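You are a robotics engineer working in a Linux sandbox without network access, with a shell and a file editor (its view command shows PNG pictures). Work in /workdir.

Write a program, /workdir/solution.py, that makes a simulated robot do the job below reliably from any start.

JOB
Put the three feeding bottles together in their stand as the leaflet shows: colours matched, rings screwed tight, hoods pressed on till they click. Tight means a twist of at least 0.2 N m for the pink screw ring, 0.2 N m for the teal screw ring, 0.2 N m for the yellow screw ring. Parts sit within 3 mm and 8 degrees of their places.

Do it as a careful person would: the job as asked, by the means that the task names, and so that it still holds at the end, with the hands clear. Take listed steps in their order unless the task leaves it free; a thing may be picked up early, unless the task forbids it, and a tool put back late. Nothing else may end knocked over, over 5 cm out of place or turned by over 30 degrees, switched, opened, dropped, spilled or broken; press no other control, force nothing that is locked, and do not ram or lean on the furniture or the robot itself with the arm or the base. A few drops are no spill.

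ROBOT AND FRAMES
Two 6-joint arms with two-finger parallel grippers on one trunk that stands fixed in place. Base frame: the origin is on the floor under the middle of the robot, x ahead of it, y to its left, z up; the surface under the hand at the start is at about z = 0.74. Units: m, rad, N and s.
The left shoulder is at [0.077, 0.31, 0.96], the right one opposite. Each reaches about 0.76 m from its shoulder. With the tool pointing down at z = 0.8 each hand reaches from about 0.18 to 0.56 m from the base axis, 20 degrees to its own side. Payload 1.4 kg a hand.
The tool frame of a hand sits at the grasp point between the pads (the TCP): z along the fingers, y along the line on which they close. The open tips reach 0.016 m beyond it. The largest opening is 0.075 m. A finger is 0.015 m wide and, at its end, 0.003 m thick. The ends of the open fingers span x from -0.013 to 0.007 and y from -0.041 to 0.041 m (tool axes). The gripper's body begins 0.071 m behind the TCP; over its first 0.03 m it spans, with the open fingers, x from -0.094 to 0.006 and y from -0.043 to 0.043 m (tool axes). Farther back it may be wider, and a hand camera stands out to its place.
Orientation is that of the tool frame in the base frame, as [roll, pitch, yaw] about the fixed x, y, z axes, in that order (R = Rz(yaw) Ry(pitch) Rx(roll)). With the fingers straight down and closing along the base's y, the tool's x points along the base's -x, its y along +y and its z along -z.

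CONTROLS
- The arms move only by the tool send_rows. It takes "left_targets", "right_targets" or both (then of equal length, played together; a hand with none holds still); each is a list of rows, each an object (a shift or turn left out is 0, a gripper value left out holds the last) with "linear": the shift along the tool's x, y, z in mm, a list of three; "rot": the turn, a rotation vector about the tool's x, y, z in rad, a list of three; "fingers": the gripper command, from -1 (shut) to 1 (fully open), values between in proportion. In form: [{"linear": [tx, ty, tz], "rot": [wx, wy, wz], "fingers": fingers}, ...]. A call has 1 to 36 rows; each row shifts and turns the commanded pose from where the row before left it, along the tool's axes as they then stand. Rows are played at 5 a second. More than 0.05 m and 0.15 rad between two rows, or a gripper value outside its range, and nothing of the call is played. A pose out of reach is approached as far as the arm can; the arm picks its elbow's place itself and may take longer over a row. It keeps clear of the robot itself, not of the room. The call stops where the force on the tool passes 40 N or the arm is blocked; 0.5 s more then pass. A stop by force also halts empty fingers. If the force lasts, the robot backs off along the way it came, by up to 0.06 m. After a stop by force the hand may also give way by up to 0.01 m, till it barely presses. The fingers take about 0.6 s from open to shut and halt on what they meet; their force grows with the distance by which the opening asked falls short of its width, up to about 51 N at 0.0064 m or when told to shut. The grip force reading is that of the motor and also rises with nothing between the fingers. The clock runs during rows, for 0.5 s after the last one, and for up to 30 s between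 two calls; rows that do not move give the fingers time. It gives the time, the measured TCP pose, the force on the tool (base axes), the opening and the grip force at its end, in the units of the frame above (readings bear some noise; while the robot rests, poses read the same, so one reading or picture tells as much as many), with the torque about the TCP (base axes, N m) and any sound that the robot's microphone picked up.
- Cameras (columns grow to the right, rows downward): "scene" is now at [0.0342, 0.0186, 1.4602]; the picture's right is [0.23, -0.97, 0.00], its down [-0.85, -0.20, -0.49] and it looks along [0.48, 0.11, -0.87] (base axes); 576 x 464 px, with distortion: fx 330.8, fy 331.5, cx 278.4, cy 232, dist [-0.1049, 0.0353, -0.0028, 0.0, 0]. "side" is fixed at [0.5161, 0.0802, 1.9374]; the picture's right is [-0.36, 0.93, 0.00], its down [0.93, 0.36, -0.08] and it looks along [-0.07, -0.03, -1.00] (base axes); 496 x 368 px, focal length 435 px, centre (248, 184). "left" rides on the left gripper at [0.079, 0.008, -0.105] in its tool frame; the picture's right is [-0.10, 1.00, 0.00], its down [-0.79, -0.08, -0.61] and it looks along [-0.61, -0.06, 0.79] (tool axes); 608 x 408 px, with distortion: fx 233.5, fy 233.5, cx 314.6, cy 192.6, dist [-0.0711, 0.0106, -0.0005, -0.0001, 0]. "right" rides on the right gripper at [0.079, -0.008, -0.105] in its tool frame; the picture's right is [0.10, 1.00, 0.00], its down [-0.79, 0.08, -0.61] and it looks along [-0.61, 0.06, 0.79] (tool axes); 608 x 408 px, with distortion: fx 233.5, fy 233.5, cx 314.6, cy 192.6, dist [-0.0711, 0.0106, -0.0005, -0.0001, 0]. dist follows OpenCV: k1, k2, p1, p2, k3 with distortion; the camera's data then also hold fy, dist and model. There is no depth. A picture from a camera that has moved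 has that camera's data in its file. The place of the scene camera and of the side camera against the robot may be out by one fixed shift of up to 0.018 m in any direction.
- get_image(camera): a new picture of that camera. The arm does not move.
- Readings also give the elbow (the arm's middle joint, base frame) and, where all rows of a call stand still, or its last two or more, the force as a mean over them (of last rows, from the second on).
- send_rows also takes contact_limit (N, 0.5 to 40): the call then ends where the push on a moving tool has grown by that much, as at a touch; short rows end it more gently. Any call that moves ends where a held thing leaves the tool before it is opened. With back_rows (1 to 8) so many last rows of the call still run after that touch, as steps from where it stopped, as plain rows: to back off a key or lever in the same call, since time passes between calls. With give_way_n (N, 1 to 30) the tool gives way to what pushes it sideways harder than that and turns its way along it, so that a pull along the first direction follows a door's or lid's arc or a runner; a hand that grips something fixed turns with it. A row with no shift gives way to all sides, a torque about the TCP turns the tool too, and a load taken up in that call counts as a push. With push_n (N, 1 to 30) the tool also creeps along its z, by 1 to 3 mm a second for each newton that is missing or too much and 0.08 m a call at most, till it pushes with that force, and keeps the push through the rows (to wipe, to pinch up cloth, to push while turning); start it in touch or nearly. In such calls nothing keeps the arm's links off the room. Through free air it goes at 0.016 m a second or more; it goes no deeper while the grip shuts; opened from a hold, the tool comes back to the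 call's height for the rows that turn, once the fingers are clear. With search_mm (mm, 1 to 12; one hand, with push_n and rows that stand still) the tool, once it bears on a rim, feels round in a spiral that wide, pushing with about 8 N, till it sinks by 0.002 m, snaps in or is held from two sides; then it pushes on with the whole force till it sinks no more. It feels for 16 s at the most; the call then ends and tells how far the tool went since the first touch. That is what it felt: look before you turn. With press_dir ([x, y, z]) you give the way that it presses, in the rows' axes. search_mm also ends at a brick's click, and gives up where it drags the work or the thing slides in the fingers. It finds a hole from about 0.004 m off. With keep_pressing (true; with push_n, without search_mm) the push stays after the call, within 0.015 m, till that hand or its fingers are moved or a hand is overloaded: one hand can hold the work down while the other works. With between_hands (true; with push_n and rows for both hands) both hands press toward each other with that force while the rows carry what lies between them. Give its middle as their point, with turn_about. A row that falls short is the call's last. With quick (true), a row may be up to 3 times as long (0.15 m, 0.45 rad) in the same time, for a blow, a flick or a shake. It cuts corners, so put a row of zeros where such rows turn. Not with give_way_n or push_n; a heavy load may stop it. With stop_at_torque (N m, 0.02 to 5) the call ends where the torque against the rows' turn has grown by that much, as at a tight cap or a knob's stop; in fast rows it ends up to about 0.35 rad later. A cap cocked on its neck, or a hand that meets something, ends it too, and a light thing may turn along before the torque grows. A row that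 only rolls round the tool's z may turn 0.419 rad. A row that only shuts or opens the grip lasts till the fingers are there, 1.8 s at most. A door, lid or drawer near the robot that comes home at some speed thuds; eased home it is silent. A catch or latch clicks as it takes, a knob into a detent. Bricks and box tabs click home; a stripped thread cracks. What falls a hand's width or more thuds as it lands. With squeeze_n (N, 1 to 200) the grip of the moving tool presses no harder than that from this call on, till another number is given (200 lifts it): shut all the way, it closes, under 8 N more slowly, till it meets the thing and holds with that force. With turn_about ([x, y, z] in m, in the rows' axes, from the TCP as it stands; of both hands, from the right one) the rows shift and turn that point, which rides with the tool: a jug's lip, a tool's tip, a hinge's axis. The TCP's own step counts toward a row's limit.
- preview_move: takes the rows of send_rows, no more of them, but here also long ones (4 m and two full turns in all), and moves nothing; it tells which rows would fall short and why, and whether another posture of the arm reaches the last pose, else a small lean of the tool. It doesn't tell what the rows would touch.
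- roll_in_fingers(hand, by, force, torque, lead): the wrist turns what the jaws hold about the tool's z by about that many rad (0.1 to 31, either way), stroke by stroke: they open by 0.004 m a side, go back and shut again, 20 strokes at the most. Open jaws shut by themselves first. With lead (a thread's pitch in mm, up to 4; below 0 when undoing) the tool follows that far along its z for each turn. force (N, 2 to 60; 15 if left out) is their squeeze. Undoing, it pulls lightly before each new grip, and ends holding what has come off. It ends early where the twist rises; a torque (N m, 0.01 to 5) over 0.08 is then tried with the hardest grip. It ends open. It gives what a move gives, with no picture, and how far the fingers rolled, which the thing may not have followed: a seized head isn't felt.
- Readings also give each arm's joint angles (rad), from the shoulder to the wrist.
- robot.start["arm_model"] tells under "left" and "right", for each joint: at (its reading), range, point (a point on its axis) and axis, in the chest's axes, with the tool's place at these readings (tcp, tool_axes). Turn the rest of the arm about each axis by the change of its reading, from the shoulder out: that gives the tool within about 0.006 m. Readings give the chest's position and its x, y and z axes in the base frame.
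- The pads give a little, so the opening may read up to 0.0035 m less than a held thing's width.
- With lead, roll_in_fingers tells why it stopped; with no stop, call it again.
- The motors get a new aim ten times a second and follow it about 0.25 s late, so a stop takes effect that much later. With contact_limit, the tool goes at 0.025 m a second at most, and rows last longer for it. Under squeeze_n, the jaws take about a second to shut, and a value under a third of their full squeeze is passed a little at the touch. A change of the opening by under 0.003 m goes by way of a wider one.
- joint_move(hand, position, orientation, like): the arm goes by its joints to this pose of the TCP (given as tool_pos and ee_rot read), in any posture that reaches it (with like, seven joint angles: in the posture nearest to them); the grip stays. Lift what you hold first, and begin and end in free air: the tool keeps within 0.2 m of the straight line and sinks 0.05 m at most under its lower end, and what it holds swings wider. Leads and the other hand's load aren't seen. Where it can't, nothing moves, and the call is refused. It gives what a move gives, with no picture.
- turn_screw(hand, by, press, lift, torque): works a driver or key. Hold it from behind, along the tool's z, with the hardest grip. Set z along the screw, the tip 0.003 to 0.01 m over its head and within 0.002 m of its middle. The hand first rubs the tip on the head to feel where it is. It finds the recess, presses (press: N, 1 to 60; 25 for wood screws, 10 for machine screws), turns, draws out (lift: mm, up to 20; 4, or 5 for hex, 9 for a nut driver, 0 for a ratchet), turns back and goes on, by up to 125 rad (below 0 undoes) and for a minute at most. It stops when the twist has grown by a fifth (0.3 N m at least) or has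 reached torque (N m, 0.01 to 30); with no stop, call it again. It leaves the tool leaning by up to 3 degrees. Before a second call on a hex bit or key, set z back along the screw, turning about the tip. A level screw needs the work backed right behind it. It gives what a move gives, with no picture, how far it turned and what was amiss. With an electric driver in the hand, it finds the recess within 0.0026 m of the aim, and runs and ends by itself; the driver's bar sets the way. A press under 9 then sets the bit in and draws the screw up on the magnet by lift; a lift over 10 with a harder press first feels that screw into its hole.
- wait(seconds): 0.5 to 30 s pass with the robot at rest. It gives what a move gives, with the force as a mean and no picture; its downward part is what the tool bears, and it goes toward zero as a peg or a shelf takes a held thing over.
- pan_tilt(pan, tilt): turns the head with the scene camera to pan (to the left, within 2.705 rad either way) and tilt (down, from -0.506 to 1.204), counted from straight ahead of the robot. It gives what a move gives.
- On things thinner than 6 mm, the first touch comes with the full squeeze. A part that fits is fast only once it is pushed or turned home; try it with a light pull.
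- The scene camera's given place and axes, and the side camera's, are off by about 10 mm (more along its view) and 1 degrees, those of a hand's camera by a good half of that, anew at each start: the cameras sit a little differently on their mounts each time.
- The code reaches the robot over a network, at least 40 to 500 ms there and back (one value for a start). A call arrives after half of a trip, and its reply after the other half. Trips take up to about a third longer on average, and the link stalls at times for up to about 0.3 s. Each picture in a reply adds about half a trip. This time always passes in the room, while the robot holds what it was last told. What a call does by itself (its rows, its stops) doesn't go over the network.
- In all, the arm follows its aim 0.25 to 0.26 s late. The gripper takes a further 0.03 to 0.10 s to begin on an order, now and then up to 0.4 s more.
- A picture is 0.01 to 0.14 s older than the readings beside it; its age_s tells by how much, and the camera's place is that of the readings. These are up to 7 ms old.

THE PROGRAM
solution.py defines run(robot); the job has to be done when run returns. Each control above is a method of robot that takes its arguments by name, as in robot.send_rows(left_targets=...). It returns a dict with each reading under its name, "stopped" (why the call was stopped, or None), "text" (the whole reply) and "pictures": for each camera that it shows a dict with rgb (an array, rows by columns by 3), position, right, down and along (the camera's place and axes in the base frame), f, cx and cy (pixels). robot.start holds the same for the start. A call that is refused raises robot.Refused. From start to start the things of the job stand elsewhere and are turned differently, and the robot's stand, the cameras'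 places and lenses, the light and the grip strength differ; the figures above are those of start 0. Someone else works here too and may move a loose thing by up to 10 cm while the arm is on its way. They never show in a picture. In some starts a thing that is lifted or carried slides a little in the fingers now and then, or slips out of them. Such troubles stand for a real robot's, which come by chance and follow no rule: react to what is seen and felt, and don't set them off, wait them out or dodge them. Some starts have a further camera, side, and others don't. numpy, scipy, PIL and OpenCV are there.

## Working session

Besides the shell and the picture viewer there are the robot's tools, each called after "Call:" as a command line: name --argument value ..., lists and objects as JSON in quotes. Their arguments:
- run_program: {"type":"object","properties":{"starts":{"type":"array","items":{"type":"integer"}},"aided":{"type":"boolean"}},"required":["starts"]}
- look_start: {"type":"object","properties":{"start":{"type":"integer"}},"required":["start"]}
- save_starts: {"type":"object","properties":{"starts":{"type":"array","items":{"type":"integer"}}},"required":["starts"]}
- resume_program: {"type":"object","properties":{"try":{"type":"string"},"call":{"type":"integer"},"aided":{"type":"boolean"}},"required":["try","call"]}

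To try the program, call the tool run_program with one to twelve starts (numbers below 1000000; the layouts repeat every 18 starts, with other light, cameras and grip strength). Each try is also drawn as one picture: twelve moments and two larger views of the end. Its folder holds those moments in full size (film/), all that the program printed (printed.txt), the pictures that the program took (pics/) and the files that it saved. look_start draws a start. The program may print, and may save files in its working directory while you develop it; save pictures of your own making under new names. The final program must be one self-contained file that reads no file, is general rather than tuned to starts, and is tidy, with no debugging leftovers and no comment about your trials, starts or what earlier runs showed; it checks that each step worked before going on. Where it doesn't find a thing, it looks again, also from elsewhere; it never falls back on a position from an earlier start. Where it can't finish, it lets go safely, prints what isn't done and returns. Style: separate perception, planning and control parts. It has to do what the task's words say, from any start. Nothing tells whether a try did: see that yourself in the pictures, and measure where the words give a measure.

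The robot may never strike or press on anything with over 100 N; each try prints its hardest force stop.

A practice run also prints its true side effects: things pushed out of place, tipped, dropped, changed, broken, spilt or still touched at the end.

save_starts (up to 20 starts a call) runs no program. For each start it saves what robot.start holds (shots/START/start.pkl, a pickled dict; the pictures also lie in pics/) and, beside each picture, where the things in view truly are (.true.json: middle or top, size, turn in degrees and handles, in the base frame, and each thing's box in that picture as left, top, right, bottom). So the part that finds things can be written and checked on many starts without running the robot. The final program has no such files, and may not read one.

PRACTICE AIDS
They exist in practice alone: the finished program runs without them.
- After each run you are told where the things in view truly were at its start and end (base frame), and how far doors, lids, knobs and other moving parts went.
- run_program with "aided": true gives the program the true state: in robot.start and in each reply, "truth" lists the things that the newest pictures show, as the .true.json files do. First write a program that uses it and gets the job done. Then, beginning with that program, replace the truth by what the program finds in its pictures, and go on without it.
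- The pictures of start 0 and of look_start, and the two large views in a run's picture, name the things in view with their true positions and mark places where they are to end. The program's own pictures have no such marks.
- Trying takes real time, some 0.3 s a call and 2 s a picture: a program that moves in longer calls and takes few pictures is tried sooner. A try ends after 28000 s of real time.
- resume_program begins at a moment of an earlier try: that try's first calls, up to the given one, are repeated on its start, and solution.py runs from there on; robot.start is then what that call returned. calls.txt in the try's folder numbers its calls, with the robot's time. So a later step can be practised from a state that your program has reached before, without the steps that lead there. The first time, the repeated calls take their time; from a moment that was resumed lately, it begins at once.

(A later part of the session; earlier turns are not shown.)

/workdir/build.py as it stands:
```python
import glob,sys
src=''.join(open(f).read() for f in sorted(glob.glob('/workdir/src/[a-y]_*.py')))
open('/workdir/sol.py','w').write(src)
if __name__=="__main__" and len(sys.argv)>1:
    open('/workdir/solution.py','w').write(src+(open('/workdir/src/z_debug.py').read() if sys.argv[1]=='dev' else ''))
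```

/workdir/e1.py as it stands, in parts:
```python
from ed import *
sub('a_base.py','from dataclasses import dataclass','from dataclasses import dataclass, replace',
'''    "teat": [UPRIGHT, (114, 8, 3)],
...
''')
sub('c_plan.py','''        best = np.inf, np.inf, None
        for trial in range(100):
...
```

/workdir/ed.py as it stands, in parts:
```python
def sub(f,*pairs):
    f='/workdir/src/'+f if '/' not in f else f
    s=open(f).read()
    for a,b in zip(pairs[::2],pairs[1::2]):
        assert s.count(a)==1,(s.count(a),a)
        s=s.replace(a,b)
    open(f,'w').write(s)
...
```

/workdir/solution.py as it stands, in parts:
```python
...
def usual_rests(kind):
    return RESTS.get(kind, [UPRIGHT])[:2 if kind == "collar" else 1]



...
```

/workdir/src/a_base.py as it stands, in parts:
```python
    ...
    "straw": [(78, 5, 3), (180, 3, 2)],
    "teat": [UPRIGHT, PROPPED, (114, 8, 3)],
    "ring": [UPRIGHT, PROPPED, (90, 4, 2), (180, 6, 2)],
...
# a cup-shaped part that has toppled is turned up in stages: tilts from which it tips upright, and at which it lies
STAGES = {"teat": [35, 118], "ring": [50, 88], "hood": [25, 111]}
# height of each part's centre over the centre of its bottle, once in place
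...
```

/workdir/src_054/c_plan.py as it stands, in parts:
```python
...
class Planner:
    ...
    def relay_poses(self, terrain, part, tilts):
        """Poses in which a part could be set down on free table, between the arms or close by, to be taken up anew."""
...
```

```bash
cd /workdir; python3 - <<'E'
from ed import *
sub('a_base.py','"teat": [35, 118]','"teat": [42, 118]','(114, 8, 3)','(116, 8, 3)')
E
python3 build.py final; awk 'length>120{print FILENAME": "FNR": "$0}' solution.py; cat src/d_control.py; for d in runs/052_start* runs/051_start*; do echo $d $(stat -c %w $d | cut -c12-19) $(stat -c %y $d/printed.txt | cut -c12-19) $(ls -tr $d/pics | head -1 | xargs -I{} stat -c %y $d/pics/{} | cut -c12-19); done; ./lg.sh 054_136 0 300 150 "PRINT|MOVED|glide.*(teat|ring|hood|bottle|straw)" | grep -v "MOVED" | head -40
```

```text
solution.py: 1742:         poses = self.planner.relay_poses(self.around_relays, self.part, [rest[0] for rest in usual_rests(kind)] + stages)
# ======================================================================================
# Control
# ======================================================================================

class HeldOff(Trouble):
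    """A hand does not get to its aim, most often because it rests on something."""


class Link:
    """The robot's controls; every reading is passed on to the world."""

    def __init__(self, robot, world):
        self.robot, self.world, self.readings = robot, world, robot.start
        self.heard_click = False
        world.follow(robot.start)

    def call(self, control, **arguments):
        try:
            reply = getattr(self.robot, control)(**arguments)
        except self.robot.Refused as refusal:
            raise Trouble(f"{control} was refused: {refusal}") from None
        self.heard_click |= any(sound in str(reply.get("heard")) for sound in ("snap", "click"))
        if "left_tool_pos" in reply:
            self.readings = reply
            self.world.follow(reply)
        return reply

    def picture(self, camera):
        return self.world.develop(camera, self.call("get_image", camera=camera)["pictures"][camera])


class Arm:
    """One arm. Poses and joints are the true ones; the command leads them by what friction holds back."""

    ROWS_PER_CALL = 36
    # how far the commands usually lead the joints as they go backward and forward
    LEADS = np.array([[-4, -9, -15, -5, -8, -12], [4, 14, 2, 9, 8, 3]]) * 1e-3

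    def __init__(self, link, hand):
        self.link, self.hand, self.tool = link, hand, link.world.tools[hand]
        self.command, self.command_known = self.tool.reading, False
        self.leads = self.LEADS
        self.load = self.site = None

    @property
    def gap(self):
        return self.link.readings[self.hand + "_finger_gap"]

    @property
    def stretched(self):
        """With its elbow nearly straight, the arm comes to rest a little elsewhere after every row that moves."""
        return bool(self.tool.reading[2] - STRAIGHT_ELBOW < 0.72)

    @property
    def borne(self):
        """Whether the hand rests on something: the shoulder lags by more than friction explains."""
        return self.command[1] - self.tool.reading[1] > (0.036 if self.stretched else 0.028)

    def synchronise(self):
        """Set the robot's commanded pose to the measured one, so that it is known."""
        reading, readings = self.tool.reading, self.link.readings
        self.link.call("joint_move", hand=self.hand, position=readings[self.hand + "_tool_pos"],
                       orientation=readings[self.hand + "_ee_rot"], like=readings[self.hand + "_joint angles"])
        self.command, self.command_known = reading, True

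    def send(self, commands, fingers=None, **options):
        """Play joint commands as rows; gives why the robot stopped, or None."""
        steps = [self.command]
        for command in np.clip(commands, JOINT_LOW, JOINT_HIGH):
            move = delta_of(inv(link_frames(steps[-1])[-1]) @ link_frames(command)[-1])
            count = 2 + int(max(norm(move[:3]) / 0.044, norm(move[3:]) / 0.138))
            steps += list(np.linspace(steps[-1], command, count)[1:])
        poses = link_frames(np.array(steps))[:, -1]
        moves = [delta_of(move) for move in inv(poses[:-1]) @ poses[1:]]
        rows = [{"linear": (move[:3] / MM).round(4).tolist(), "rot": move[3:].round(7).tolist()} for move in moves]
        if fingers is not None:
            rows[-2]["fingers"] = fingers
        for first in range(0, len(rows), self.ROWS_PER_CALL):
            batch = rows[first:first + self.ROWS_PER_CALL]
            reply = self.link.call("send_rows", **{self.hand + "_targets": batch}, **options)
            self.command = self.tool.reading if reply["stopped"] else steps[first + len(batch)]
            self.command_known &= not reply["stopped"]
            self._check_load(reply["stopped"] or "")
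            if reply["stopped"]:
                return reply["stopped"]
            if any("out of reach" in key for key in reply):
                self.synchronise()
                return f"the {self.hand} arm fell short"
        return None

    def _check_load(self, stopped):
        """If the grip gave way, shut it anew: the load is either gone, or held too badly to be put on."""
        if self.load is None or self.gap > 0.3 * self.site.width * MM and "left the tool" not in stopped:
            return
        part, self.load = self.load, None
        self.grip(SQUEEZE[part.kind] * self.site.firmness)
        if self.gap < 2.5 * MM:
            part.lose()
            raise Trouble(f"the {part} slipped out of the fingers")
        self.load, self.site = part, self.site.makeshift(self.gap)
        part.loosen(part.spread(4, 12, np.zeros(3)))
        raise Trouble(f"the {part} slid in the fingers")

    def _commands(self, path):
        """Commands for a path of true joints, the readings that it should give, and each joint's last direction."""
        side, last, commands = np.zeros(6), self.tool.joints, []
        for joints in path:
            side, last = np.clip(side + (joints - last) / 0.0015, -1, 1), joints
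            moved = abs(joints - self.tool.joints) > 0.004
            reading = self.tool.reading_for(joints, np.where(moved, side, self.tool.side))
            commands.append(reading + self.leads.mean(0) + side * np.ptp(self.leads, axis=0) / 2)
        return np.array(commands), reading, side

    def follow(self, path, learn=True):
        """Go along true joints; in free air, learn from the miss how far each joint has to be led."""
        if not np.isfinite(path).all():
            raise Trouble(f"out of the {self.hand} arm's reach")
        commands, reading, side = self._commands(path)
        stopped = self.send(commands)
        if stopped:
            raise Trouble(stopped)
        if learn and not self.stretched and not self.borne:
            leads = self.leads + 0.6 * np.clip(reading - self.tool.reading, -0.008, 0.008) * (side == [[-1], [1]])
            self.leads = np.clip(leads, self.LEADS - 0.016, self.LEADS + 0.016)

    def travel(self, path):
        """Follow a long path at full speed, easing in and out."""
        poses = link_frames(path)[:, -1]
        moves = np.array([delta_of(move) for move in inv(poses[:-1]) @ poses[1:]])
        effort = np.max([norm(moves[:, :3]) / 0.035, norm(moves[:, 3:]) / 0.125,
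                         abs(np.diff(path, axis=0)).max(1) / 0.125], 0)
        way = np.r_[0, np.cumsum(effort)]
        rows = np.arange(int(way[-1]) + 4)
        speeds = np.minimum(1, np.minimum((rows + 1) / 2.5, (rows[::-1] + 0.5) / 4))
        self.follow(resample(path, way, way[-1] * np.cumsum(speeds) / speeds.sum()), learn=False)
        if not self.command_known or abs(self.command - self.tool.reading).max() > 0.028:
            self.synchronise()

    def glide(self, *poses, speed=4 * MM, learn=True):
        """Go slowly in straight lines through poses."""
        line, last = [], self.tool.pose
        for pose in poses:
            move = delta_of(inv(last) @ pose)
            count = 1 + int(max(norm(move[:3]), 0.1 * norm(move[3:])) / speed)
            line += [last @ small_move(move * (i + 1) / count) for i in range(count)]
            last = pose
        self.follow(self.tool.solve(np.array(line)), learn)

    def back_off(self, distance, speed=4 * MM):
        """Rise in the plane of the pads, as far as the arm reaches."""
        poses = backed_off(self.tool.pose, np.linspace(distance, 0, 12)[:, None])
        within_reach = self.tool.solve(poses)[:, 2] - self.tool.offset[2] > STRAIGHT_ELBOW + 0.2
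        self.glide(poses[np.argmax(within_reach) if within_reach.any() else -1], speed=speed, learn=False)

    def settle(self, pose, point=np.zeros(3), tries=4):
        """Come down to a pose in free air, again and again until a point of the tool is closely there."""
        allowance = np.zeros(3)
        for attempt, tolerance in enumerate([0.9] * (tries - 1) + [1.5, 2, 2, 2.5, 2.5, 3, 3, 3, 3]):
            aim = shift(allowance) @ pose
            self.glide(*[backed_off(aim, 8 * MM)] * (attempt > 0), aim)
            miss = (carry(self.tool.pose, point) - carry(pose, point))[0]
            if max(norm(miss[:2]), 0.6 * abs(miss[2])) < tolerance * MM:
                return
            if self.borne and attempt > 1:
                break
            if not self.borne and (attempt > 0 or self.stretched):
                allowance = np.clip(allowance - (0.5 if attempt < 3 else 0.3) * miss, -7 * MM, 7 * MM)
        raise HeldOff(f"the {self.hand} hand is held off its aim")

    def push(self, poses, wrenches, point, **options):
        """Go through poses while exerting forces and moments at a point; gives why the robot stopped, or None."""
        path = self.tool.solve(np.array(poses))
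        if not np.isfinite(path).all():
            raise Trouble(f"out of the {self.hand} arm's reach")
        sides = np.clip(np.diff(path, axis=0, prepend=path[:1]) / 0.002, -1, 1)
        readings = np.array([self.tool.reading_for(joints) for joints in path])
        lead = yielding(path, carry(inv(self.tool.parent.pose), point), np.array(wrenches))
        return self.send(readings + lead + self.leads.mean(0) + sides * np.ptp(self.leads, axis=0) / 2, **options)

    def set_fingers(self, opening, **options):
        """Move the fingers, with the command in the middle of the friction so that the arm stays put."""
        command = self.command if self.stretched else self.tool.reading + self.leads.mean(0)
        self.send([command] * 3, fingers=2 * min(opening / WIDEST, 1) - 1, **options)

    def grip(self, squeeze):
        self.set_fingers(0, squeeze_n=squeeze)

    def open(self, opening):
        self.load = None
        if abs(self.gap - opening) > MM:
            self.set_fingers(opening)


runs/052_start136 05:55:11 06:42:57 00:00:00
runs/052_start137 05:55:10 06:53:29 00:00:00
runs/052_start138 05:56:39 06:40:11 00:00:00
runs/052_start139 05:55:10 07:03:57 00:00:00
runs/052_start140 05:56:23 06:41:58 00:00:00
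runs/052_start141 05:56:27 06:49:38 00:00:00
runs/052_start142 05:55:11 06:44:47 00:00:00
runs/052_start143 05:56:36 06:44:53 00:00:00
runs/051_start126 04:33:58 05:31:09 00:00:00
runs/051_start127 04:36:03 05:34:13 00:00:00
runs/051_start128 04:36:14 05:38:40 00:00:00
runs/051_start129 04:34:03 05:27:36 00:00:00
runs/051_start130 04:34:03 05:30:56 00:00:00
runs/051_start131 04:31:58 05:28:34 00:00:00
runs/051_start132 04:31:59 05:27:21 00:00:00
runs/051_start133 04:33:54 05:47:14 00:00:00
runs/051_start134 04:31:59 05:49:56 00:00:00
runs/051_start135 04:31:58 05:43:01 00:00:00
52 glide [0.4 -0.3 -1.6] F [-0.2 0.4 -1.2] bottle [368 493 834] y0 t0 true [381 490 834] y-90 t0 gap 0.0547
60 glide [0.1 -0.7 3.3] F [-0.5 0.5 4.9] bottle [242 257 807] y-48 t0 true [253 255 808] y-139 t0 gap 0.0547
64 PRINT The bottle of the pink bottle: done
91 PRINT The collar of the pink bottle: done
102 glide [0.4 -0.8 -2.7] F [0.5 -0.9 -0.9] straw [310 49 780] y-98 t77 true [319 47 780] y-103 t76 gap 0.041
112 glide [-0.7 -0.6 -0.7] F [0.6 -0.2 0.5] straw [241 254 853] y161 t0 true [252 253 855] y146 t2 gap 0.041
116 PRINT The straw of the pink bottle: done
128 glide [1.5 -0.1 1.3] F [-0.3 0.8 -2.5] teat [424 -343 790] y0 t0 true [430 -347 791] y-90 t0 gap 0.0338
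138 glide [-0.1 0. 2.1] F [0.2 0.6 1.1] teat [242 255 894] y71 t0 true [252 253 895] y-19 t0 gap 0.0338
142 PRINT The teat of the pink bottle: done
159 glide [-1.2 1.1 -3.6] F [-1.3 2.7 -0.4] ring [253 -208 780] y0 t1 true [261 -210 780] y-90 t1 gap 0.0543
168 glide [0.5 -0.6 0.7] F [-0.1 0.2 3.9] ring [242 255 873] y-161 t0 true [253 254 873] y109 t0 gap 0.0543
240 PRINT The ring of the pink bottle: done, 539 degrees down its thread
257 glide [1.2 0.6 -2.9] F [3.9 0.8 -0.9] hood [692 -41 792] y0 t0 true [701 -46 793] y-74 t0 gap 0.0532
268 glide [3.8 -0.1 5.4] F [-2.4 -0.3 -0.1] hood [636 -160 770] y30 t1 true [645 -165 771] y-44 t1 gap 0.0532
280 glide [1.4 -0.2 -3.1] F [-1.5 -0.4 -0.1] hood [646 -161 792] y30 t2 true [658 -165 793] y-44 t0 gap 0.0547
290 glide [-0.2 -1. 0.2] F [0.2 0.3 -0.1] hood [240 252 902] y64 t0 true [252 252 902] y-10 t1 gap 0.0547
294 PRINT The hood of the pink bottle: done
295 PRINT The handles of the pink bottle: done
297 PRINT All three bottles are put together.
```

```bash
cd /workdir; python3 - <<'E'
from ed import *
sub('c_plan.py','''        poses = self.planner.relay_poses(self.around_relays, self.part, [rest[0] for rest in usual_rests(kind)] + stages)
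''','''        tilts = [rest[0] for rest in usual_rests(kind)] + stages
        poses = self.planner.relay_poses(self.around_relays, self.part, tilts)
''')
E
python3 build.py final; awk 'length>120{print FILENAME": "FNR": "$0}' solution.py; python3 -m pyflakes solution.py 2>&1 | head; grep -nE "open\(.*['\"]|dbg|/workdir|pickle" solution.py | head; tail -12 solution.py; head -30 solution.py; (timeout 100 python3 mock.py 11 2>&1 | tail -8); cp solution.py final_055.py; cp -r src src_055; md5sum solution.py
```

```text
python3.13: No module named pyflakes
                if (kind, colour) not in self.done]
        print("Not done: " + ", ".join(left) if left else "All three bottles are put together.")


def run(robot):
    job = Job(robot)
    try:
        job.work()
    except Trouble as trouble:
        print(trouble)
    finally:
        job.finish()
"""Put three feeding bottles together in their stand, in the order of the leaflet.

Models      geometry, arm kinematics and the shapes of the robot and of the things
Perception  colour classes, outline fitting, and one Kalman filter over things, arms and cameras
Planning    a height map for collisions; grasps, views, relay spots and paths
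Control     arm motion with friction compensation, pressing and gripping
Job         the steps of the leaflet, each one checked before the next

Lengths are in metres unless given with MM; poses are 4 x 4 matrices in the base frame.
"""
from collections import Counter, namedtuple
from contextlib import suppress
from copy import copy
from dataclasses import dataclass, replace
from functools import cached_property, lru_cache
from itertools import permutations, product

import cv2
import numpy as np
from scipy import ndimage
from scipy.spatial.transform import Rotation

# ======================================================================================
# Models: geometry
# ======================================================================================

MM = 0.001
DEG = np.pi / 180
X, Y, Z = np.eye(3)
TABLE = 0.74
522e45eefe685bd6819efdfe8d6a5cc4  solution.py
```

```bash
cd /workdir; python3 build.py >/dev/null; md5sum solution.py; timeout 60 python3 t74.py "[42,118]"; cat mock.py | tail -15
```

```text
522e45eefe685bd6819efdfe8d6a5cc4  solution.py
88 118: [r s0 c51 t37 i11 loc 90 -> t42 tool 48] [l s0 c2 t24 i0 loc 24 -> t0 tool 24] SEAT 6s
129 118: [l s0 c39 t16 i-1 loc 102 -> t118 tool 15] [l s0 c21 t28 i2 loc 90 -> t42 tool 48] [l s0 c2 t6 i0 loc 6 -> t0 tool 6] SEAT 12s
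177 118: [l s0 c25 t52 i0 loc 66 -> t0 tool 66] SEAT 3s
    try:
        q=o_p(s,*a);room=s.clearance(Terrain(s.world),a[0],q,a[2],load=a[3])
        if room.min()<min(room[0],room[-1],.012)-.002: out.append('[room %d %d %d]'%(room[0]*1000,room.min()*1000,room[-1]*1000))
        return q
    except Trouble: pickle.dump((s.world.tools[a[0]].joints,a[:3]),open('v/path.pkl','wb'));print('path',(s.world.tools[a[0]].joints/DEG).round(),(a[1]/DEG).round(),s.world.tools[a[0]].position,s.world.tools[a[0]].frames(a[1])[-1,:3,3],s.clearance(Terrain(s.world),a[0],np.array([s.world.tools[a[0]].joints,a[1]]),a[2],load=a[3]));raise
Planner.path=path
for s in map(int,sys.argv[1:]):
    W=pickle.load(open(f'v/W{s}.pkl','rb'));out=[];t0=time.time()
    for t in W.things: t.refuted=False;t.tried_grasps=[];t.may_have_fallen=False;t.misses=0;t.times_seen=3
    W.facings=dict.fromkeys(W.trays,np.zeros(3))
    for h in C0: W.cameras[h].picture=C0[h].picture
    S.World=lambda:W;J=Job(Fake());S.World=World;J.planner.random=np.random.default_rng();J.TRIES=3
    for i,p in enumerate(W.parts[:3*STEPS.index(os.environ.get('FROM','bottle'))]):
        c=COLOURS[i%3];J.done.add((p.kind,c));p.place(*((W.stand,inv(W.stand.pose)@W.well(c)) if i<3 else (J.bottles[c],shift(SEATS[p.kind]*Z))),1,1);J.bring_forward=lambda p:0
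    J.work();J.finish();print(s,'%.0fs'%(time.time()-t0),J.link.robot.n,''.join(out).replace('All three bottles are put together.','ok'))
```

Call:
run_program --starts '[154,155,156,157,158,159,160,161,162,163]' --aided false

```text
start 154: the program ran to its end; ended at 1865 s after 781 calls; force stops 0; side effects: none; picture: runs/055_start154/film.png
truly, at the start (base frame, m): white bottle stand middle [0.37, 0.21, 0.754], turned -19.0 degrees; pink feeding bottle middle [0.38, 0.49, 0.806], turned -90.0 degrees; pink handle collar middle [0.526, 0.63, 0.769], turned -36.0 degrees; vent straw middle [0.318, 0.044, 0.753], turned -104.0 degrees; teat middle [0.577, -0.351, 0.76], turned 124.0 degrees; teal feeding bottle middle [0.485, 0.357, 0.802], turned -83.0 degrees; teal handle collar middle [0.246, 0.668, 0.767], turned 54.0 degrees; vent straw middle [0.477, 0.032, 0.758], turned 150.0 degrees; teat middle [0.429, -0.347, 0.76], turned -91.0 degrees; yellow feeding bottle middle [0.332, 0.366, 0.802], turned -121.0 degrees; yellow handle collar middle [0.38, 0.607, 0.775], turned -90.0 degrees; vent straw middle [0.529, -0.13, 0.76], turned 3.0 degrees; teat middle [0.342, -0.211, 0.764], turned -90.0 degrees; pink screw ring middle [0.262, -0.211, 0.754], turned -90.0 degrees; pink teat hood middle [0.701, -0.047, 0.766], turned -74.0 degrees; teal screw ring middle [0.388, 0.045, 0.75], turned 180.0 degrees
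truly, at the end (base frame, m): white bottle stand middle [0.371, 0.21, 0.754], turned -19.0 degrees; pink feeding bottle middle [0.254, 0.254, 0.808], turned -134.0 degrees; pink handle collar middle [0.253, 0.254, 0.825], turned -19.0 degrees; vent straw middle [0.253, 0.254, 0.841], turned 142.0 degrees; teat middle [0.489, 0.173, 0.892], turned -166.0 degrees; teal feeding bottle middle [0.371, 0.214, 0.808], turned -101.0 degrees; teal handle collar middle [0.372, 0.214, 0.825], turned -19.0 degrees; vent straw middle [0.372, 0.214, 0.841], turned 126.0 degrees; teat middle [0.253, 0.254, 0.892], turned -7.0 degrees; yellow feeding bottle middle [0.489, 0.173, 0.808], turned -145.0 degrees; yellow handle collar middle [0.489, 0.173, 0.825], turned 161.0 degrees; vent straw middle [0.489, 0.173, 0.841], turned -175.0 degrees; teat middle [0.371, 0.214, 0.892], turned -48.0 degrees; pink screw ring middle [0.254, 0.254, 0.867], turned -78.0 degrees; pink teat hood middle [0.254, 0.254, 0.898], turned -26.0 degrees; teal screw ring middle [0.371, 0.214, 0.867], turned 66.0 degrees
The bottle of the teal bottle: done
The bottle of the pink bottle: done
The bottle of the yellow bottle: done
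The collar of the teal bottle: done
The collar of the yellow bottle: done
The collar of the pink bottle: done
The straw of the pink bottle: done
The straw of the teal bottle: done
The straw of the yellow bottle: done
The teat of the teal bottle: done
The teat of the yellow bottle: done
The teat of the pink bottle: done
The ring of the teal bottle: done, 536 degrees down its thread
The ring of the yellow bottle: done, 541 degrees down its thread
The ring of the pink bottle: done, 539 degrees down its thread
The hood of the yellow bottle: done
The hood of the teal bottle: done
The hood of the pink bottle: done
The handles of the pink bottle: done
The handles of the teal bottle: done
The handles of the yellow bottle: done
All three bottles are put together.

start 155: the program ran to its end; ended at 97 s after 354 calls; force stops 0; side effects: none; picture: runs/055_start155/film.png
truly, at the start (base frame, m): white bottle stand middle [0.478, 0.187, 0.754], turned 101.0 degrees; pink feeding bottle middle [0.45, 0.5, 0.806], turned -178.0 degrees; pink handle collar middle [0.435, 0.609, 0.771], turned 177.0 degrees; vent straw middle [0.342, -0.075, 0.761], turned -13.0 degrees; teat middle [0.298, -0.352, 0.76], turned -88.0 degrees; teal feeding bottle middle [0.285, 0.322, 0.802], turned -11.0 degrees; teal handle collar middle [0.303, 0.623, 0.769], turned -32.0 degrees; vent straw middle [0.556, -0.14, 0.755], turned -103.0 degrees; teat middle [0.627, -0.291, 0.76], turned 122.0 degrees; yellow feeding bottle middle [0.284, 0.225, 0.802], turned 40.0 degrees; yellow handle collar middle [0.683, 0.469, 0.767], turned 79.0 degrees; vent straw middle [0.474, -0.365, 0.753], turned 179.0 degrees; teat middle [0.361, 0.038, 0.76], turned -104.0 degrees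; pink screw ring middle [0.262, -0.261, 0.754], turned -90.0 degrees; pink teat hood middle [0.421, -0.173, 0.77], turned -90.0 degrees; teal screw ring middle [0.274, 0.064, 0.75], turned -4.0 degrees
truly, at the end (base frame, m): white bottle stand middle [0.478, 0.187, 0.754], turned 101.0 degrees; pink feeding bottle middle [0.45, 0.5, 0.806], turned -178.0 degrees; pink handle collar middle [0.435, 0.609, 0.771], turned 177.0 degrees; vent straw middle [0.342, -0.075, 0.761], turned -13.0 degrees; teat middle [0.298, -0.352, 0.76], turned -88.0 degrees; teal feeding bottle middle [0.285, 0.322, 0.802], turned -11.0 degrees; teal handle collar middle [0.303, 0.623, 0.769], turned -32.0 degrees; vent straw middle [0.556, -0.14, 0.755], turned -103.0 degrees; teat middle [0.627, -0.291, 0.76], turned 122.0 degrees; yellow feeding bottle middle [0.284, 0.225, 0.802], turned 40.0 degrees; yellow handle collar middle [0.683, 0.469, 0.767], turned 79.0 degrees; vent straw middle [0.474, -0.365, 0.753], turned 179.0 degrees; teat middle [0.361, 0.038, 0.76], turned -104.0 degrees; pink screw ring middle [0.262, -0.261, 0.754], turned -90.0 degrees; pink teat hood middle [0.421, -0.173, 0.77], turned -90.0 degrees; teal screw ring middle [0.274, 0.064, 0.75], turned -4.0 degrees
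ound: no free view
Looking round: no free view
Looking round: no free view
Looking round: no free view
Looking round: no free view
Looking round: no free view
Looking round: no free view
Looking round: no free view
Looking round: no free view
Looking round: no free view
Looking round: no free view
The bottle of the yellow bottle: no bottle is to be seen
Looking round: no free view
Looking round: no free view
Looking round: no free view
Looking round: no free view
Looking round: no free view
Looking round: no free view
Looking round: no free view
Looking round: no free view
Looking round: no free view
Looking round: no free view
Looking round: no free view
Looking round: no free view
The bottle of the yellow bottle: no bottle is to be seen
Looking round: no free view
Looking round: no free view
Looking round: no free view
Looking round: no free view
Looking round: no free view
Looking round: no free view
Looking round: no free view
Looking round: no free view
Looking round: no free view
Looking round: no free view
Looking round: no free view
Looking round: no free view
The bottle of the yellow bottle: no bottle is to be seen
Looking round: no free view
Looking round: no free view
Looking round: no free view
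Looking round: no free view
Looking round: no free view
Looking round: no free view
Looking round: no free view
Looking round: no free view
Looking round: no free view
Looking round: no free view
Looking round: no free view
Looking round: no free view
The bottle of the yellow bottle: no bottle is to be seen
Looking round: no free view
Looking round: no free view
Looking round: no free view
Looking round: no free view
Looking round: no free view
Looking round: no free view
Looking round: no free view
Looking round: no free view
Looking round: no free view
Looking round: no free view
Looking round: no free view
Looking round: no free view
The bottle of the yellow bottle: no bottle is to be seen
Not done: bottle of the pink bottle, bottle of the teal bottle, bottle of the yellow bottle, collar of the pink bottle, collar of the teal bottle, collar of the yellow bottle, straw of the pink bottle, straw of the teal bottle, straw of the yellow bottle, teat of the pink bottle, teat of the teal bottle, teat of the yellow bottle, ring of the pink bottle, ring of the teal bottle, ring of the yellow bottle, hood of the pink bottle, hood of the teal bottle, hood of the yellow bottle, handles of the pink bottle, handles of the teal bottle, handles of the yellow bottle

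start 156: the program ran to its end; ended at 1871 s after 937 calls; force stops 0; side effects: none; picture: runs/055_start156/film.png
truly, at the start (base frame, m): white bottle stand middle [0.455, 0.175, 0.754], turned -90.0 degrees; pink feeding bottle middle [0.282, 0.344, 0.802], turned 118.0 degrees; pink handle collar middle [0.54, 0.456, 0.76], turned -1.0 degrees; vent straw middle [0.342, -0.062, 0.757], turned 83.0 degrees; teat middle [0.546, 0.061, 0.76], turned -41.0 degrees; teal feeding bottle middle [0.266, 0.256, 0.802], turned -11.0 degrees; teal handle collar middle [0.282, 0.622, 0.756], turned 148.0 degrees; vent straw middle [0.369, -0.311, 0.758], turned 55.0 degrees; teat middle [0.656, -0.195, 0.76], turned 107.0 degrees; yellow feeding bottle middle [0.367, 0.362, 0.802], turned -80.0 degrees; yellow handle collar middle [0.43, 0.557, 0.775], turned -90.0 degrees; vent straw middle [0.51, -0.359, 0.753], turned -112.0 degrees; teat middle [0.71, -0.336, 0.76], turned 34.0 degrees; pink screw ring middle [0.312, -0.261, 0.754], turned -90.0 degrees; pink teat hood middle [0.471, -0.173, 0.77], turned -90.0 degrees; teal screw ring middle [0.33, 0.086, 0.75], turned -56.0 degrees
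truly, at the end (base frame, m): white bottle stand middle [0.454, 0.175, 0.754], turned -90.0 degrees; pink feeding bottle middle [0.458, 0.3, 0.808], turned 79.0 degrees; pink handle collar middle [0.458, 0.3, 0.825], turned 89.0 degrees; teat middle [0.458, 0.3, 0.892], turned 42.0 degrees; teal feeding bottle middle [0.458, 0.174, 0.808], turned -23.0 degrees; teal handle collar middle [0.457, 0.174, 0.825], turned 90.0 degrees; vent straw middle [0.458, 0.301, 0.841], turned 136.0 degrees; teat middle [0.458, 0.049, 0.892], turned 146.0 degrees; yellow feeding bottle middle [0.458, 0.05, 0.808], turned -127.0 degrees; yellow handle collar middle [0.458, 0.05, 0.825], turned 90.0 degrees; vent straw middle [0.458, 0.05, 0.841], turned 173.0 degrees; teat middle [0.457, 0.174, 0.892], turned 90.0 degrees; pink screw ring middle [0.458, 0.3, 0.867], turned 131.0 degrees; pink teat hood middle [0.458, 0.3, 0.898], turned -38.0 degrees; teal screw ring middle [0.458, 0.174, 0.867], turned 145.0 degrees; teal teat hood middle [0.458, 0.174, 0.898], turned 81.0 degrees
The bottle of the pink bottle: done
The bottle of the teal bottle: done
The bottle of the yellow bottle: done
The collar of the yellow bottle: done
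The collar of the pink bottle: done
The collar of the teal bottle: done
The straw of the pink bottle: done
The straw of the teal bottle: done
The straw of the yellow bottle: done
The teat of the teal bottle: the white teat did not go down into its seat
The teat of the teal bottle: the white teat did not go down into its seat
The teat of the teal bottle: done
The teat of the yellow bottle: the white teat slipped out of the fingers
The teat of the pink bottle: done
The teat of the yellow bottle: the fingers did not close well on the white teat
The teat of the yellow bottle: the white teat slid in the fingers
The teat of the yellow bottle: done
The ring of the teal bottle: done, 539 degrees down its thread
The ring of the yellow bottle: done, 540 degrees down its thread
The ring of the pink bottle: done, 537 degrees down its thread
The hood of the yellow bottle: done
The hood of the pink bottle: done
The hood of the teal bottle: done
The handles of the pink bottle: done
The handles of the teal bottle: done
The handles of the yellow bottle: done
All three bottles are put together.

start 157: the program ran to its end; ended at 1876 s after 923 calls; force stops 0; side effects: none; picture: runs/055_start157/film.png
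truly, at the start (base frame, m): white bottle stand middle [0.505, 0.125, 0.754], turned -90.0 degrees; pink feeding bottle middle [0.39, 0.243, 0.802], turned 143.0 degrees; pink handle collar middle [0.572, 0.507, 0.775], turned -90.0 degrees; vent straw middle [0.599, 0.124, 0.753], turned -40.0 degrees; teat middle [0.416, -0.039, 0.76], turned 61.0 degrees; teal feeding bottle middle [0.682, 0.498, 0.802], turned -68.0 degrees; teal handle collar middle [0.343, 0.371, 0.769], turned 53.0 degrees; vent straw middle [0.569, -0.195, 0.757], turned -24.0 degrees; teat middle [0.436, -0.192, 0.764], turned 26.0 degrees; yellow feeding bottle middle [0.616, 0.302, 0.802], turned 145.0 degrees; yellow handle collar middle [0.48, 0.507, 0.775], turned -90.0 degrees; vent straw middle [0.581, -0.075, 0.758], turned 159.0 degrees; teat middle [0.405, -0.461, 0.76], turned 175.0 degrees; pink screw ring middle [0.362, -0.311, 0.754], turned -90.0 degrees; pink teat hood middle [0.667, -0.405, 0.766], turned 178.0 degrees; teal screw ring middle [0.343, 0.117, 0.75], turned -93.0 degrees
truly, at the end (base frame, m): white bottle stand middle [0.505, 0.125, 0.754], turned -90.0 degrees; pink feeding bottle middle [0.51, 0.249, 0.808], turned 143.0 degrees; pink handle collar middle [0.509, 0.249, 0.825], turned -91.0 degrees; vent straw middle [0.509, 0.125, 0.841], turned 79.0 degrees; teat middle [0.508, -0.001, 0.892], turned 65.0 degrees; teal feeding bottle middle [0.509, 0.125, 0.808], turned -105.0 degrees; teal handle collar middle [0.509, 0.125, 0.825], turned -90.0 degrees; vent straw middle [0.508, -0.001, 0.841], turned 51.0 degrees; teat middle [0.509, 0.25, 0.892], turned 84.0 degrees; yellow feeding bottle middle [0.508, 0.0, 0.808], turned 120.0 degrees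; yellow handle collar middle [0.508, 0.0, 0.825], turned 90.0 degrees; vent straw middle [0.51, 0.25, 0.841], turned 112.0 degrees; teat middle [0.509, 0.125, 0.892], turned -71.0 degrees; pink screw ring middle [0.51, 0.249, 0.867], turned 168.0 degrees; pink teat hood middle [0.51, 0.249, 0.898], turned -108.0 degrees; teal screw ring middle [0.509, 0.125, 0.867], turned 90.0 degrees
The bottle of the pink bottle: done
The bottle of the yellow bottle: done
The bottle of the teal bottle: done
The collar of the teal bottle: done
The collar of the yellow bottle: done
The collar of the pink bottle: done
The straw of the teal bottle: done
The straw of the yellow bottle: done
The straw of the pink bottle: done
The teat of the yellow bottle: done
The teat of the pink bottle: done
The teat of the teal bottle: done
The ring of the teal bottle: done, 541 degrees down its thread
The ring of the yellow bottle: done, 540 degrees down its thread
The ring of the pink bottle: done, 537 degrees down its thread
The hood of the yellow bottle: done
The hood of the pink bottle: done
The hood of the teal bottle: done
The handles of the pink bottle: done
The handles of the teal bottle: done
The handles of the yellow bottle: done
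All three bottles are put together.

start 158: the program ran to its end; ended at 1881 s after 867 calls; force stops 0; side effects: none; picture: runs/055_start158/film.png
truly, at the start (base frame, m): white bottle stand middle [0.455, 0.125, 0.754], turned -90.0 degrees; pink feeding bottle middle [0.644, 0.374, 0.802], turned 0.0 degrees; pink handle collar middle [0.522, 0.507, 0.775], turned -90.0 degrees; vent straw middle [0.336, -0.011, 0.753], turned -149.0 degrees; teat middle [0.554, -0.017, 0.76], turned 16.0 degrees; teal feeding bottle middle [0.522, 0.39, 0.806], turned -90.0 degrees; teal handle collar middle [0.325, 0.181, 0.767], turned -43.0 degrees; vent straw middle [0.641, -0.27, 0.753], turned -147.0 degrees; teat middle [0.392, -0.223, 0.764], turned -90.0 degrees; yellow feeding bottle middle [0.353, 0.448, 0.806], turned 101.0 degrees; yellow handle collar middle [0.272, 0.419, 0.767], turned 95.0 degrees; vent straw middle [0.529, -0.387, 0.753], turned -61.0 degrees; teat middle [0.697, -0.321, 0.76], turned -131.0 degrees; pink screw ring middle [0.428, -0.398, 0.75], turned -156.0 degrees; pink teat hood middle [0.643, -0.171, 0.766], turned 26.0 degrees; teal screw ring middle [0.257, -0.05, 0.75], turned 91.0 degrees
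truly, at the end (base frame, m): white bottle stand middle [0.455, 0.125, 0.754], turned -90.0 degrees; pink feeding bottle middle [0.459, 0.249, 0.808], turned 27.0 degrees; pink handle collar middle [0.459, 0.249, 0.825], turned 89.0 degrees; vent straw middle [0.458, 0.124, 0.841], turned 118.0 degrees; teat middle [0.458, 0.0, 0.892], turned -6.0 degrees; teal feeding bottle middle [0.459, 0.124, 0.808], turned -121.0 degrees; teal handle collar middle [0.458, 0.125, 0.825], turned -91.0 degrees; vent straw middle [0.459, 0.249, 0.841], turned -160.0 degrees; yellow feeding bottle middle [0.458, 0.0, 0.808], turned 33.0 degrees; yellow handle collar middle [0.459, 0.0, 0.825], turned -91.0 degrees; vent straw middle [0.458, 0.0, 0.841], turned 172.0 degrees; teat middle [0.458, 0.124, 0.892], turned -109.0 degrees; pink screw ring middle [0.459, 0.249, 0.867], turned 156.0 degrees; pink teat hood middle [0.459, 0.249, 0.898], turned 124.0 degrees; teal screw ring middle [0.459, 0.124, 0.867], turned -24.0 degrees; teal teat hood middle [0.459, 0.124, 0.898], turned 177.0 degrees
The bottle of the teal bottle: done
The bottle of the yellow bottle: done
The bottle of the pink bottle: done
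The collar of the teal bottle: done
The collar of the yellow bottle: done
The collar of the pink bottle: done
The straw of the teal bottle: done
The straw of the yellow bottle: done
The straw of the pink bottle: done
The teat of the pink bottle: done
The teat of the teal bottle: the white teat slid in the fingers
The teat of the teal bottle: done
The teat of the yellow bottle: done
The ring of the teal bottle: done, 536 degrees down its thread
The ring of the yellow bottle: done, 542 degrees down its thread
The ring of the pink bottle: the pink ring did not go down into its seat
The ring of the pink bottle: done, 539 degrees down its thread
The hood of the teal bottle: done
The hood of the yellow bottle: done
The hood of the pink bottle: done
The handles of the pink bottle: done
The handles of the teal bottle: done
The handles of the yellow bottle: done
All three bottles are put together.

start 159: the program ran to its end; ended at 1686 s after 824 calls; force stops 0; side effects: none; picture: runs/055_start159/film.png
truly, at the start (base frame, m): white bottle stand middle [0.455, 0.175, 0.754], turned -90.0 degrees; pink feeding bottle middle [0.43, 0.44, 0.806], turned -90.0 degrees; pink handle collar middle [0.574, 0.624, 0.767], turned -50.0 degrees; vent straw middle [0.477, -0.323, 0.753], turned 66.0 degrees; teat middle [0.748, -0.087, 0.76], turned 116.0 degrees; teal feeding bottle middle [0.331, 0.304, 0.802], turned -161.0 degrees; teal handle collar middle [0.413, 0.627, 0.769], turned -105.0 degrees; vent straw middle [0.288, 0.004, 0.753], turned -76.0 degrees; teat middle [0.412, -0.173, 0.764], turned -90.0 degrees; yellow feeding bottle middle [0.338, 0.44, 0.806], turned -90.0 degrees; yellow handle collar middle [0.555, 0.34, 0.767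], turned 91.0 degrees; vent straw middle [0.755, -0.111, 0.753], turned -110.0 degrees; teat middle [0.241, -0.266, 0.76], turned -122.0 degrees; pink screw ring middle [0.291, -0.375, 0.75], turned -5.0 degrees; pink teat hood middle [0.491, -0.173, 0.77], turned -90.0 degrees; teal screw ring middle [0.302, 0.178, 0.75], turned 10.0 degrees
truly, at the end (base frame, m): white bottle stand middle [0.455, 0.175, 0.754], turned -90.0 degrees; pink feeding bottle middle [0.458, 0.3, 0.808], turned -108.0 degrees; pink handle collar middle [0.458, 0.3, 0.825], turned -90.0 degrees; vent straw middle [0.459, 0.048, 0.841], turned 119.0 degrees; teat middle [0.458, 0.175, 0.892], turned 131.0 degrees; teal feeding bottle middle [0.458, 0.175, 0.808], turned 174.0 degrees; teal handle collar middle [0.458, 0.175, 0.825], turned 90.0 degrees; teat middle [0.459, 0.048, 0.892], turned -73.0 degrees; yellow feeding bottle middle [0.458, 0.049, 0.808], turned -151.0 degrees; yellow handle collar middle [0.458, 0.049, 0.825], turned -91.0 degrees; vent straw middle [0.458, 0.175, 0.841], turned 20.0 degrees; pink screw ring middle [0.458, 0.3, 0.867], turned -38.0 degrees; pink teat hood middle [0.458, 0.3, 0.898], turned -45.0 degrees; teal screw ring middle [0.458, 0.175, 0.867], turned -141.0 degrees; teal teat hood middle [0.458, 0.175, 0.898], turned 97.0 degrees; yellow screw ring middle [0.458, 0.049, 0.867], turned -69.0 degrees
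The bottle of the teal bottle: done
The bottle of the pink bottle: done
The bottle of the yellow bottle: done
The collar of the teal bottle: done
The collar of the yellow bottle: done
The collar of the pink bottle: done
The straw of the yellow bottle: done
The straw of the pink bottle: done
The straw of the teal bottle: done
The teat of the yellow bottle: done
The teat of the teal bottle: the white teat slipped out of the fingers
The teat of the pink bottle: done
The teat of the teal bottle: done
The ring of the teal bottle: done, 536 degrees down its thread
The ring of the yellow bottle: done, 541 degrees down its thread
The ring of the pink bottle: done, 537 degrees down its thread
The hood of the teal bottle: done
The hood of the yellow bottle: done
The hood of the pink bottle: done
The handles of the pink bottle: done
The handles of the teal bottle: done
The handles of the yellow bottle: done
All three bottles are put together.

start 160: the program ran to its end; ended at 1962 s after 995 calls; force stops 0; side effects: none; picture: runs/055_start160/film.png
truly, at the start (base frame, m): white bottle stand middle [0.521, 0.068, 0.754], turned -95.0 degrees; pink feeding bottle middle [0.405, 0.243, 0.802], turned -84.0 degrees; pink handle collar middle [0.701, 0.417, 0.769], turned -6.0 degrees; vent straw middle [0.634, 0.026, 0.753], turned 86.0 degrees; teat middle [0.413, -0.106, 0.76], turned 6.0 degrees; teal feeding bottle middle [0.349, 0.421, 0.802], turned -9.0 degrees; teal handle collar middle [0.436, 0.462, 0.775], turned -90.0 degrees; vent straw middle [0.671, -0.439, 0.753], turned -56.0 degrees; teat middle [0.506, -0.457, 0.76], turned -68.0 degrees; yellow feeding bottle middle [0.379, 0.149, 0.802], turned -67.0 degrees; yellow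 handle collar middle [0.528, 0.462, 0.775], turned -90.0 degrees; vent straw middle [0.71, -0.403, 0.753], turned -75.0 degrees; teat middle [0.739, -0.248, 0.76], turned 112.0 degrees; pink screw ring middle [0.382, -0.433, 0.75], turned -16.0 degrees; pink teat hood middle [0.571, -0.273, 0.77], turned -90.0 degrees; teal screw ring middle [0.398, -0.033, 0.75], turned -11.0 degrees
truly, at the end (base frame, m): white bottle stand middle [0.52, 0.068, 0.754], turned -95.0 degrees; pink feeding bottle middle [0.535, 0.192, 0.808], turned -121.0 degrees; pink handle collar middle [0.534, 0.192, 0.825], turned -95.0 degrees; vent straw middle [0.534, 0.192, 0.841], turned 90.0 degrees; teat middle [0.534, 0.192, 0.892], turned 75.0 degrees; teal feeding bottle middle [0.524, 0.068, 0.808], turned -63.0 degrees; teal handle collar middle [0.524, 0.067, 0.825], turned -96.0 degrees; vent straw middle [0.513, -0.057, 0.841], turned 167.0 degrees; teat middle [0.513, -0.057, 0.892], turned -22.0 degrees; yellow feeding bottle middle [0.513, -0.057, 0.808], turned -88.0 degrees; yellow handle collar middle [0.512, -0.057, 0.825], turned 86.0 degrees; vent straw middle [0.524, 0.068, 0.841], turned 165.0 degrees; teat middle [0.524, 0.068, 0.892], turned 172.0 degrees; pink screw ring middle [0.535, 0.192, 0.867], turned -97.0 degrees; pink teat hood middle [0.535, 0.192, 0.898], turned -14.0 degrees; teal screw ring middle [0.524, 0.068, 0.867], turned 158.0 degrees
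The bottle of the teal bottle: done
The bottle of the pink bottle: done
The bottle of the yellow bottle: done
The collar of the pink bottle: done
The collar of the teal bottle: done
The collar of the yellow bottle: done
The straw of the yellow bottle: done
The straw of the pink bottle: done
The straw of the teal bottle: done
The teat of the pink bottle: done
The teat of the yellow bottle: done
The teat of the teal bottle: done
The ring of the teal bottle: done, 533 degrees down its thread
The ring of the yellow bottle: done, 539 degrees down its thread
The ring of the pink bottle: the pink ring did not go down into its seat
The ring of the pink bottle: done, 540 degrees down its thread
The hood of the yellow bottle: done
The hood of the teal bottle: done
The hood of the pink bottle: done
The handles of the pink bottle: done
The handles of the teal bottle: done
The handles of the yellow bottle: done
All three bottles are put together.

start 161: the program ran to its end; ended at 1740 s after 862 calls; force stops 0; side effects: none; picture: runs/055_start161/film.png
truly, at the start (base frame, m): white bottle stand middle [0.494, 0.15, 0.754], turned -91.0 degrees; pink feeding bottle middle [0.593, 0.139, 0.802], turned -82.0 degrees; pink handle collar middle [0.658, 0.567, 0.756], turned -26.0 degrees; vent straw middle [0.554, -0.098, 0.758], turned 2.0 degrees; teat middle [0.712, -0.357, 0.76], turned 121.0 degrees; teal feeding bottle middle [0.626, 0.3, 0.802], turned -124.0 degrees; teal handle collar middle [0.325, 0.587, 0.767], turned -164.0 degrees; vent straw middle [0.675, -0.212, 0.753], turned 164.0 degrees; teat middle [0.309, -0.034, 0.76], turned 101.0 degrees; yellow feeding bottle middle [0.37, 0.178, 0.802], turned 159.0 degrees; yellow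 handle collar middle [0.529, 0.579, 0.769], turned 93.0 degrees; vent straw middle [0.56, -0.426, 0.753], turned 154.0 degrees; teat middle [0.442, -0.311, 0.764], turned -90.0 degrees; pink screw ring middle [0.38, -0.408, 0.75], turned 163.0 degrees; pink teat hood middle [0.554, -0.275, 0.77], turned 159.0 degrees; teal screw ring middle [0.449, -0.13, 0.754], turned 22.0 degrees
truly, at the end (base frame, m): white bottle stand middle [0.494, 0.15, 0.754], turned -91.0 degrees; pink feeding bottle middle [0.501, 0.274, 0.808], turned -72.0 degrees; pink handle collar middle [0.502, 0.274, 0.825], turned -92.0 degrees; vent straw middle [0.502, 0.274, 0.841], turned 100.0 degrees; teat middle [0.498, 0.149, 0.892], turned 149.0 degrees; teal feeding bottle middle [0.498, 0.149, 0.808], turned -141.0 degrees; teal handle collar middle [0.498, 0.15, 0.825], turned 88.0 degrees; vent straw middle [0.498, 0.149, 0.841], turned 160.0 degrees; teat middle [0.501, 0.274, 0.892], turned 107.0 degrees; yellow feeding bottle middle [0.495, 0.025, 0.808], turned 149.0 degrees; yellow handle collar middle [0.495, 0.024, 0.825], turned -91.0 degrees; vent straw middle [0.494, 0.024, 0.841], turned 165.0 degrees; teat middle [0.495, 0.024, 0.892], turned -1.0 degrees; pink screw ring middle [0.501, 0.274, 0.867], turned 117.0 degrees; pink teat hood middle [0.501, 0.274, 0.898], turned -104.0 degrees; teal screw ring middle [0.498, 0.149, 0.867], turned -106.0 degrees
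The bottle of the yellow bottle: done
The bottle of the pink bottle: done
The bottle of the teal bottle: done
The collar of the teal bottle: done
The collar of the yellow bottle: done
The collar of the pink bottle: done
The straw of the yellow bottle: done
The straw of the pink bottle: done
The straw of the teal bottle: done
The teat of the pink bottle: done
The teat of the yellow bottle: done
The teat of the teal bottle: done
The ring of the teal bottle: done, 538 degrees down its thread
The ring of the yellow bottle: done, 536 degrees down its thread
The ring of the pink bottle: done, 534 degrees down its thread
The hood of the yellow bottle: done
The hood of the teal bottle: done
The hood of the pink bottle: done
The handles of the pink bottle: done
The handles of the teal bottle: done
The handles of the yellow bottle: done
All three bottles are put together.

start 162: the program ran to its end; ended at 1906 s after 956 calls; force stops 0; side effects: none; picture: runs/055_start162/film.png
truly, at the start (base frame, m): white bottle stand middle [0.464, 0.236, 0.754], turned -35.0 degrees; pink feeding bottle middle [0.309, 0.488, 0.802], turned -28.0 degrees; pink handle collar middle [0.585, 0.564, 0.775], turned -92.0 degrees; vent straw middle [0.622, -0.088, 0.755], turned 74.0 degrees; teat middle [0.479, 0.051, 0.76], turned 168.0 degrees; teal feeding bottle middle [0.582, 0.447, 0.806], turned -92.0 degrees; teal handle collar middle [0.357, 0.632, 0.769], turned 142.0 degrees; vent straw middle [0.375, -0.315, 0.753], turned -102.0 degrees; teat middle [0.456, -0.094, 0.764], turned 96.0 degrees; yellow feeding bottle middle [0.398, 0.452, 0.806], turned -92.0 degrees; yellow handle collar middle [0.493, 0.567, 0.775], turned -92.0 degrees;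 vent straw middle [0.525, -0.249, 0.756], turned -34.0 degrees; teat middle [0.442, -0.211, 0.764], turned -90.0 degrees; pink screw ring middle [0.346, 0.051, 0.75], turned 179.0 degrees; pink teat hood middle [0.719, -0.192, 0.766], turned 28.0 degrees; teal screw ring middle [0.362, -0.035, 0.754], turned -90.0 degrees
truly, at the end (base frame, m): white bottle stand middle [0.464, 0.236, 0.754], turned -35.0 degrees; pink feeding bottle middle [0.365, 0.311, 0.808], turned -32.0 degrees; pink handle collar middle [0.364, 0.311, 0.825], turned 144.0 degrees; vent straw middle [0.466, 0.24, 0.841], turned 71.0 degrees; teat middle [0.365, 0.311, 0.892], turned -140.0 degrees; teal feeding bottle middle [0.466, 0.239, 0.808], turned -109.0 degrees; teal handle collar middle [0.466, 0.239, 0.825], turned 144.0 degrees; vent straw middle [0.365, 0.311, 0.841], turned 146.0 degrees; teat middle [0.597, 0.13, 0.895], turned 169.0 degrees; yellow feeding bottle middle [0.579, 0.153, 0.817], turned -127.0 degrees; yellow handle collar middle [0.583, 0.148, 0.832], turned -36.0 degrees; vent straw middle [0.586, 0.144, 0.847], turned 112.0 degrees; teat middle [0.465, 0.24, 0.892], turned -18.0 degrees; pink screw ring middle [0.365, 0.311, 0.867], turned 56.0 degrees; pink teat hood middle [0.365, 0.311, 0.898], turned 29.0 degrees; teal screw ring middle [0.466, 0.239, 0.867], turned 133.0 degrees
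The bottle of the pink bottle: done
The bottle of the yellow bottle: done
The bottle of the teal bottle: done
The collar of the teal bottle: done
The collar of the pink bottle: done
The collar of the yellow bottle: done
The straw of the pink bottle: done
The straw of the yellow bottle: done
The straw of the teal bottle: done
The teat of the teal bottle: the white teat did not go down into its seat
The teat of the teal bottle: done
The teat of the pink bottle: done
The teat of the yellow bottle: done
The ring of the yellow bottle: done, 534 degrees down its thread
The ring of the pink bottle: done, 538 degrees down its thread
The ring of the teal bottle: done, 539 degrees down its thread
The hood of the yellow bottle: done
The hood of the teal bottle: done
The hood of the pink bottle: done
The handles of the pink bottle: done
The handles of the teal bottle: done
The handles of the yellow bottle: the fingers did not close well on the yellow hood
The handles of the yellow bottle: the fingers did not close well on the yellow hood
The handles of the yellow bottle: the fingers did not close well on the yellow hood
The handles of the yellow bottle: the fingers did not close well on the yellow hood
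The handles of the yellow bottle: the fingers did not close well on the yellow hood
The handles of the yellow bottle: the fingers did not close well on the yellow hood
The handles of the yellow bottle: the fingers did not close well on the yellow hood
The handles of the yellow bottle: the fingers did not close well on the yellow hood
Not done: handles of the yellow bottle

start 163: the program ran to its end; ended at 1650 s after 835 calls; force stops 0; side effects: none; picture: runs/055_start163/film.png
truly, at the start (base frame, m): white bottle stand middle [0.505, 0.175, 0.754], turned -90.0 degrees; pink feeding bottle middle [0.469, 0.443, 0.806], turned -91.0 degrees; pink handle collar middle [0.585, 0.605, 0.756], turned -1.0 degrees; vent straw middle [0.319, -0.192, 0.756], turned -107.0 degrees; teat middle [0.744, -0.112, 0.76], turned -54.0 degrees; teal feeding bottle middle [0.608, 0.342, 0.802], turned -82.0 degrees; teal handle collar middle [0.36, 0.308, 0.767], turned 51.0 degrees; vent straw middle [0.335, -0.051, 0.755], turned 16.0 degrees; teat middle [0.316, 0.103, 0.76], turned 83.0 degrees; yellow feeding bottle middle [0.377, 0.445, 0.806], turned -91.0 degrees; yellow handle collar middle [0.331, 0.646, 0.767], turned -122.0 degrees; vent straw middle [0.382, -0.373, 0.753], turned -162.0 degrees; teat middle [0.468, -0.273, 0.764], turned 56.0 degrees; pink screw ring middle [0.353, -0.26, 0.754], turned -90.0 degrees; pink teat hood middle [0.621, 0.177, 0.766], turned 61.0 degrees; teal screw ring middle [0.386, 0.037, 0.75], turned -89.0 degrees
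truly, at the end (base frame, m): white bottle stand middle [0.505, 0.175, 0.754], turned -90.0 degrees; pink feeding bottle middle [0.509, 0.301, 0.808], turned -112.0 degrees; pink handle collar middle [0.509, 0.301, 0.825], turned -91.0 degrees; vent straw middle [0.509, 0.3, 0.841], turned 46.0 degrees; teat middle [0.509, 0.3, 0.892], turned -34.0 degrees; teal feeding bottle middle [0.509, 0.176, 0.808], turned -105.0 degrees; teal handle collar middle [0.509, 0.175, 0.825], turned -91.0 degrees; vent straw middle [0.509, 0.176, 0.841], turned 45.0 degrees; teat middle [0.509, 0.176, 0.892], turned 106.0 degrees; yellow feeding bottle middle [0.508, 0.05, 0.808], turned -147.0 degrees; yellow handle collar middle [0.509, 0.05, 0.825], turned 90.0 degrees; vent straw middle [0.508, 0.05, 0.841], turned 120.0 degrees; pink screw ring middle [0.509, 0.301, 0.867], turned 142.0 degrees; pink teat hood middle [0.509, 0.301, 0.898], turned 135.0 degrees; teal screw ring middle [0.509, 0.176, 0.867], turned 149.0 degrees; teal teat hood middle [0.509, 0.176, 0.898], turned 95.0 degrees
The bottle of the pink bottle: done
The bottle of the yellow bottle: done
The bottle of the teal bottle: done
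The collar of the yellow bottle: done
The collar of the teal bottle: done
The collar of the pink bottle: done
The straw of the teal bottle: done
The straw of the yellow bottle: done
The straw of the pink bottle: done
The teat of the teal bottle: done
The teat of the yellow bottle: done
The teat of the pink bottle: done
The ring of the teal bottle: done, 539 degrees down its thread
The ring of the yellow bottle: done, 540 degrees down its thread
The ring of the pink bottle: done, 539 degrees down its thread
The hood of the pink bottle: done
The hood of the yellow bottle: done
The hood of the teal bottle: done
The handles of the pink bottle: done
The handles of the teal bottle: done
The handles of the yellow bottle: done
All three bottles are put together.
```

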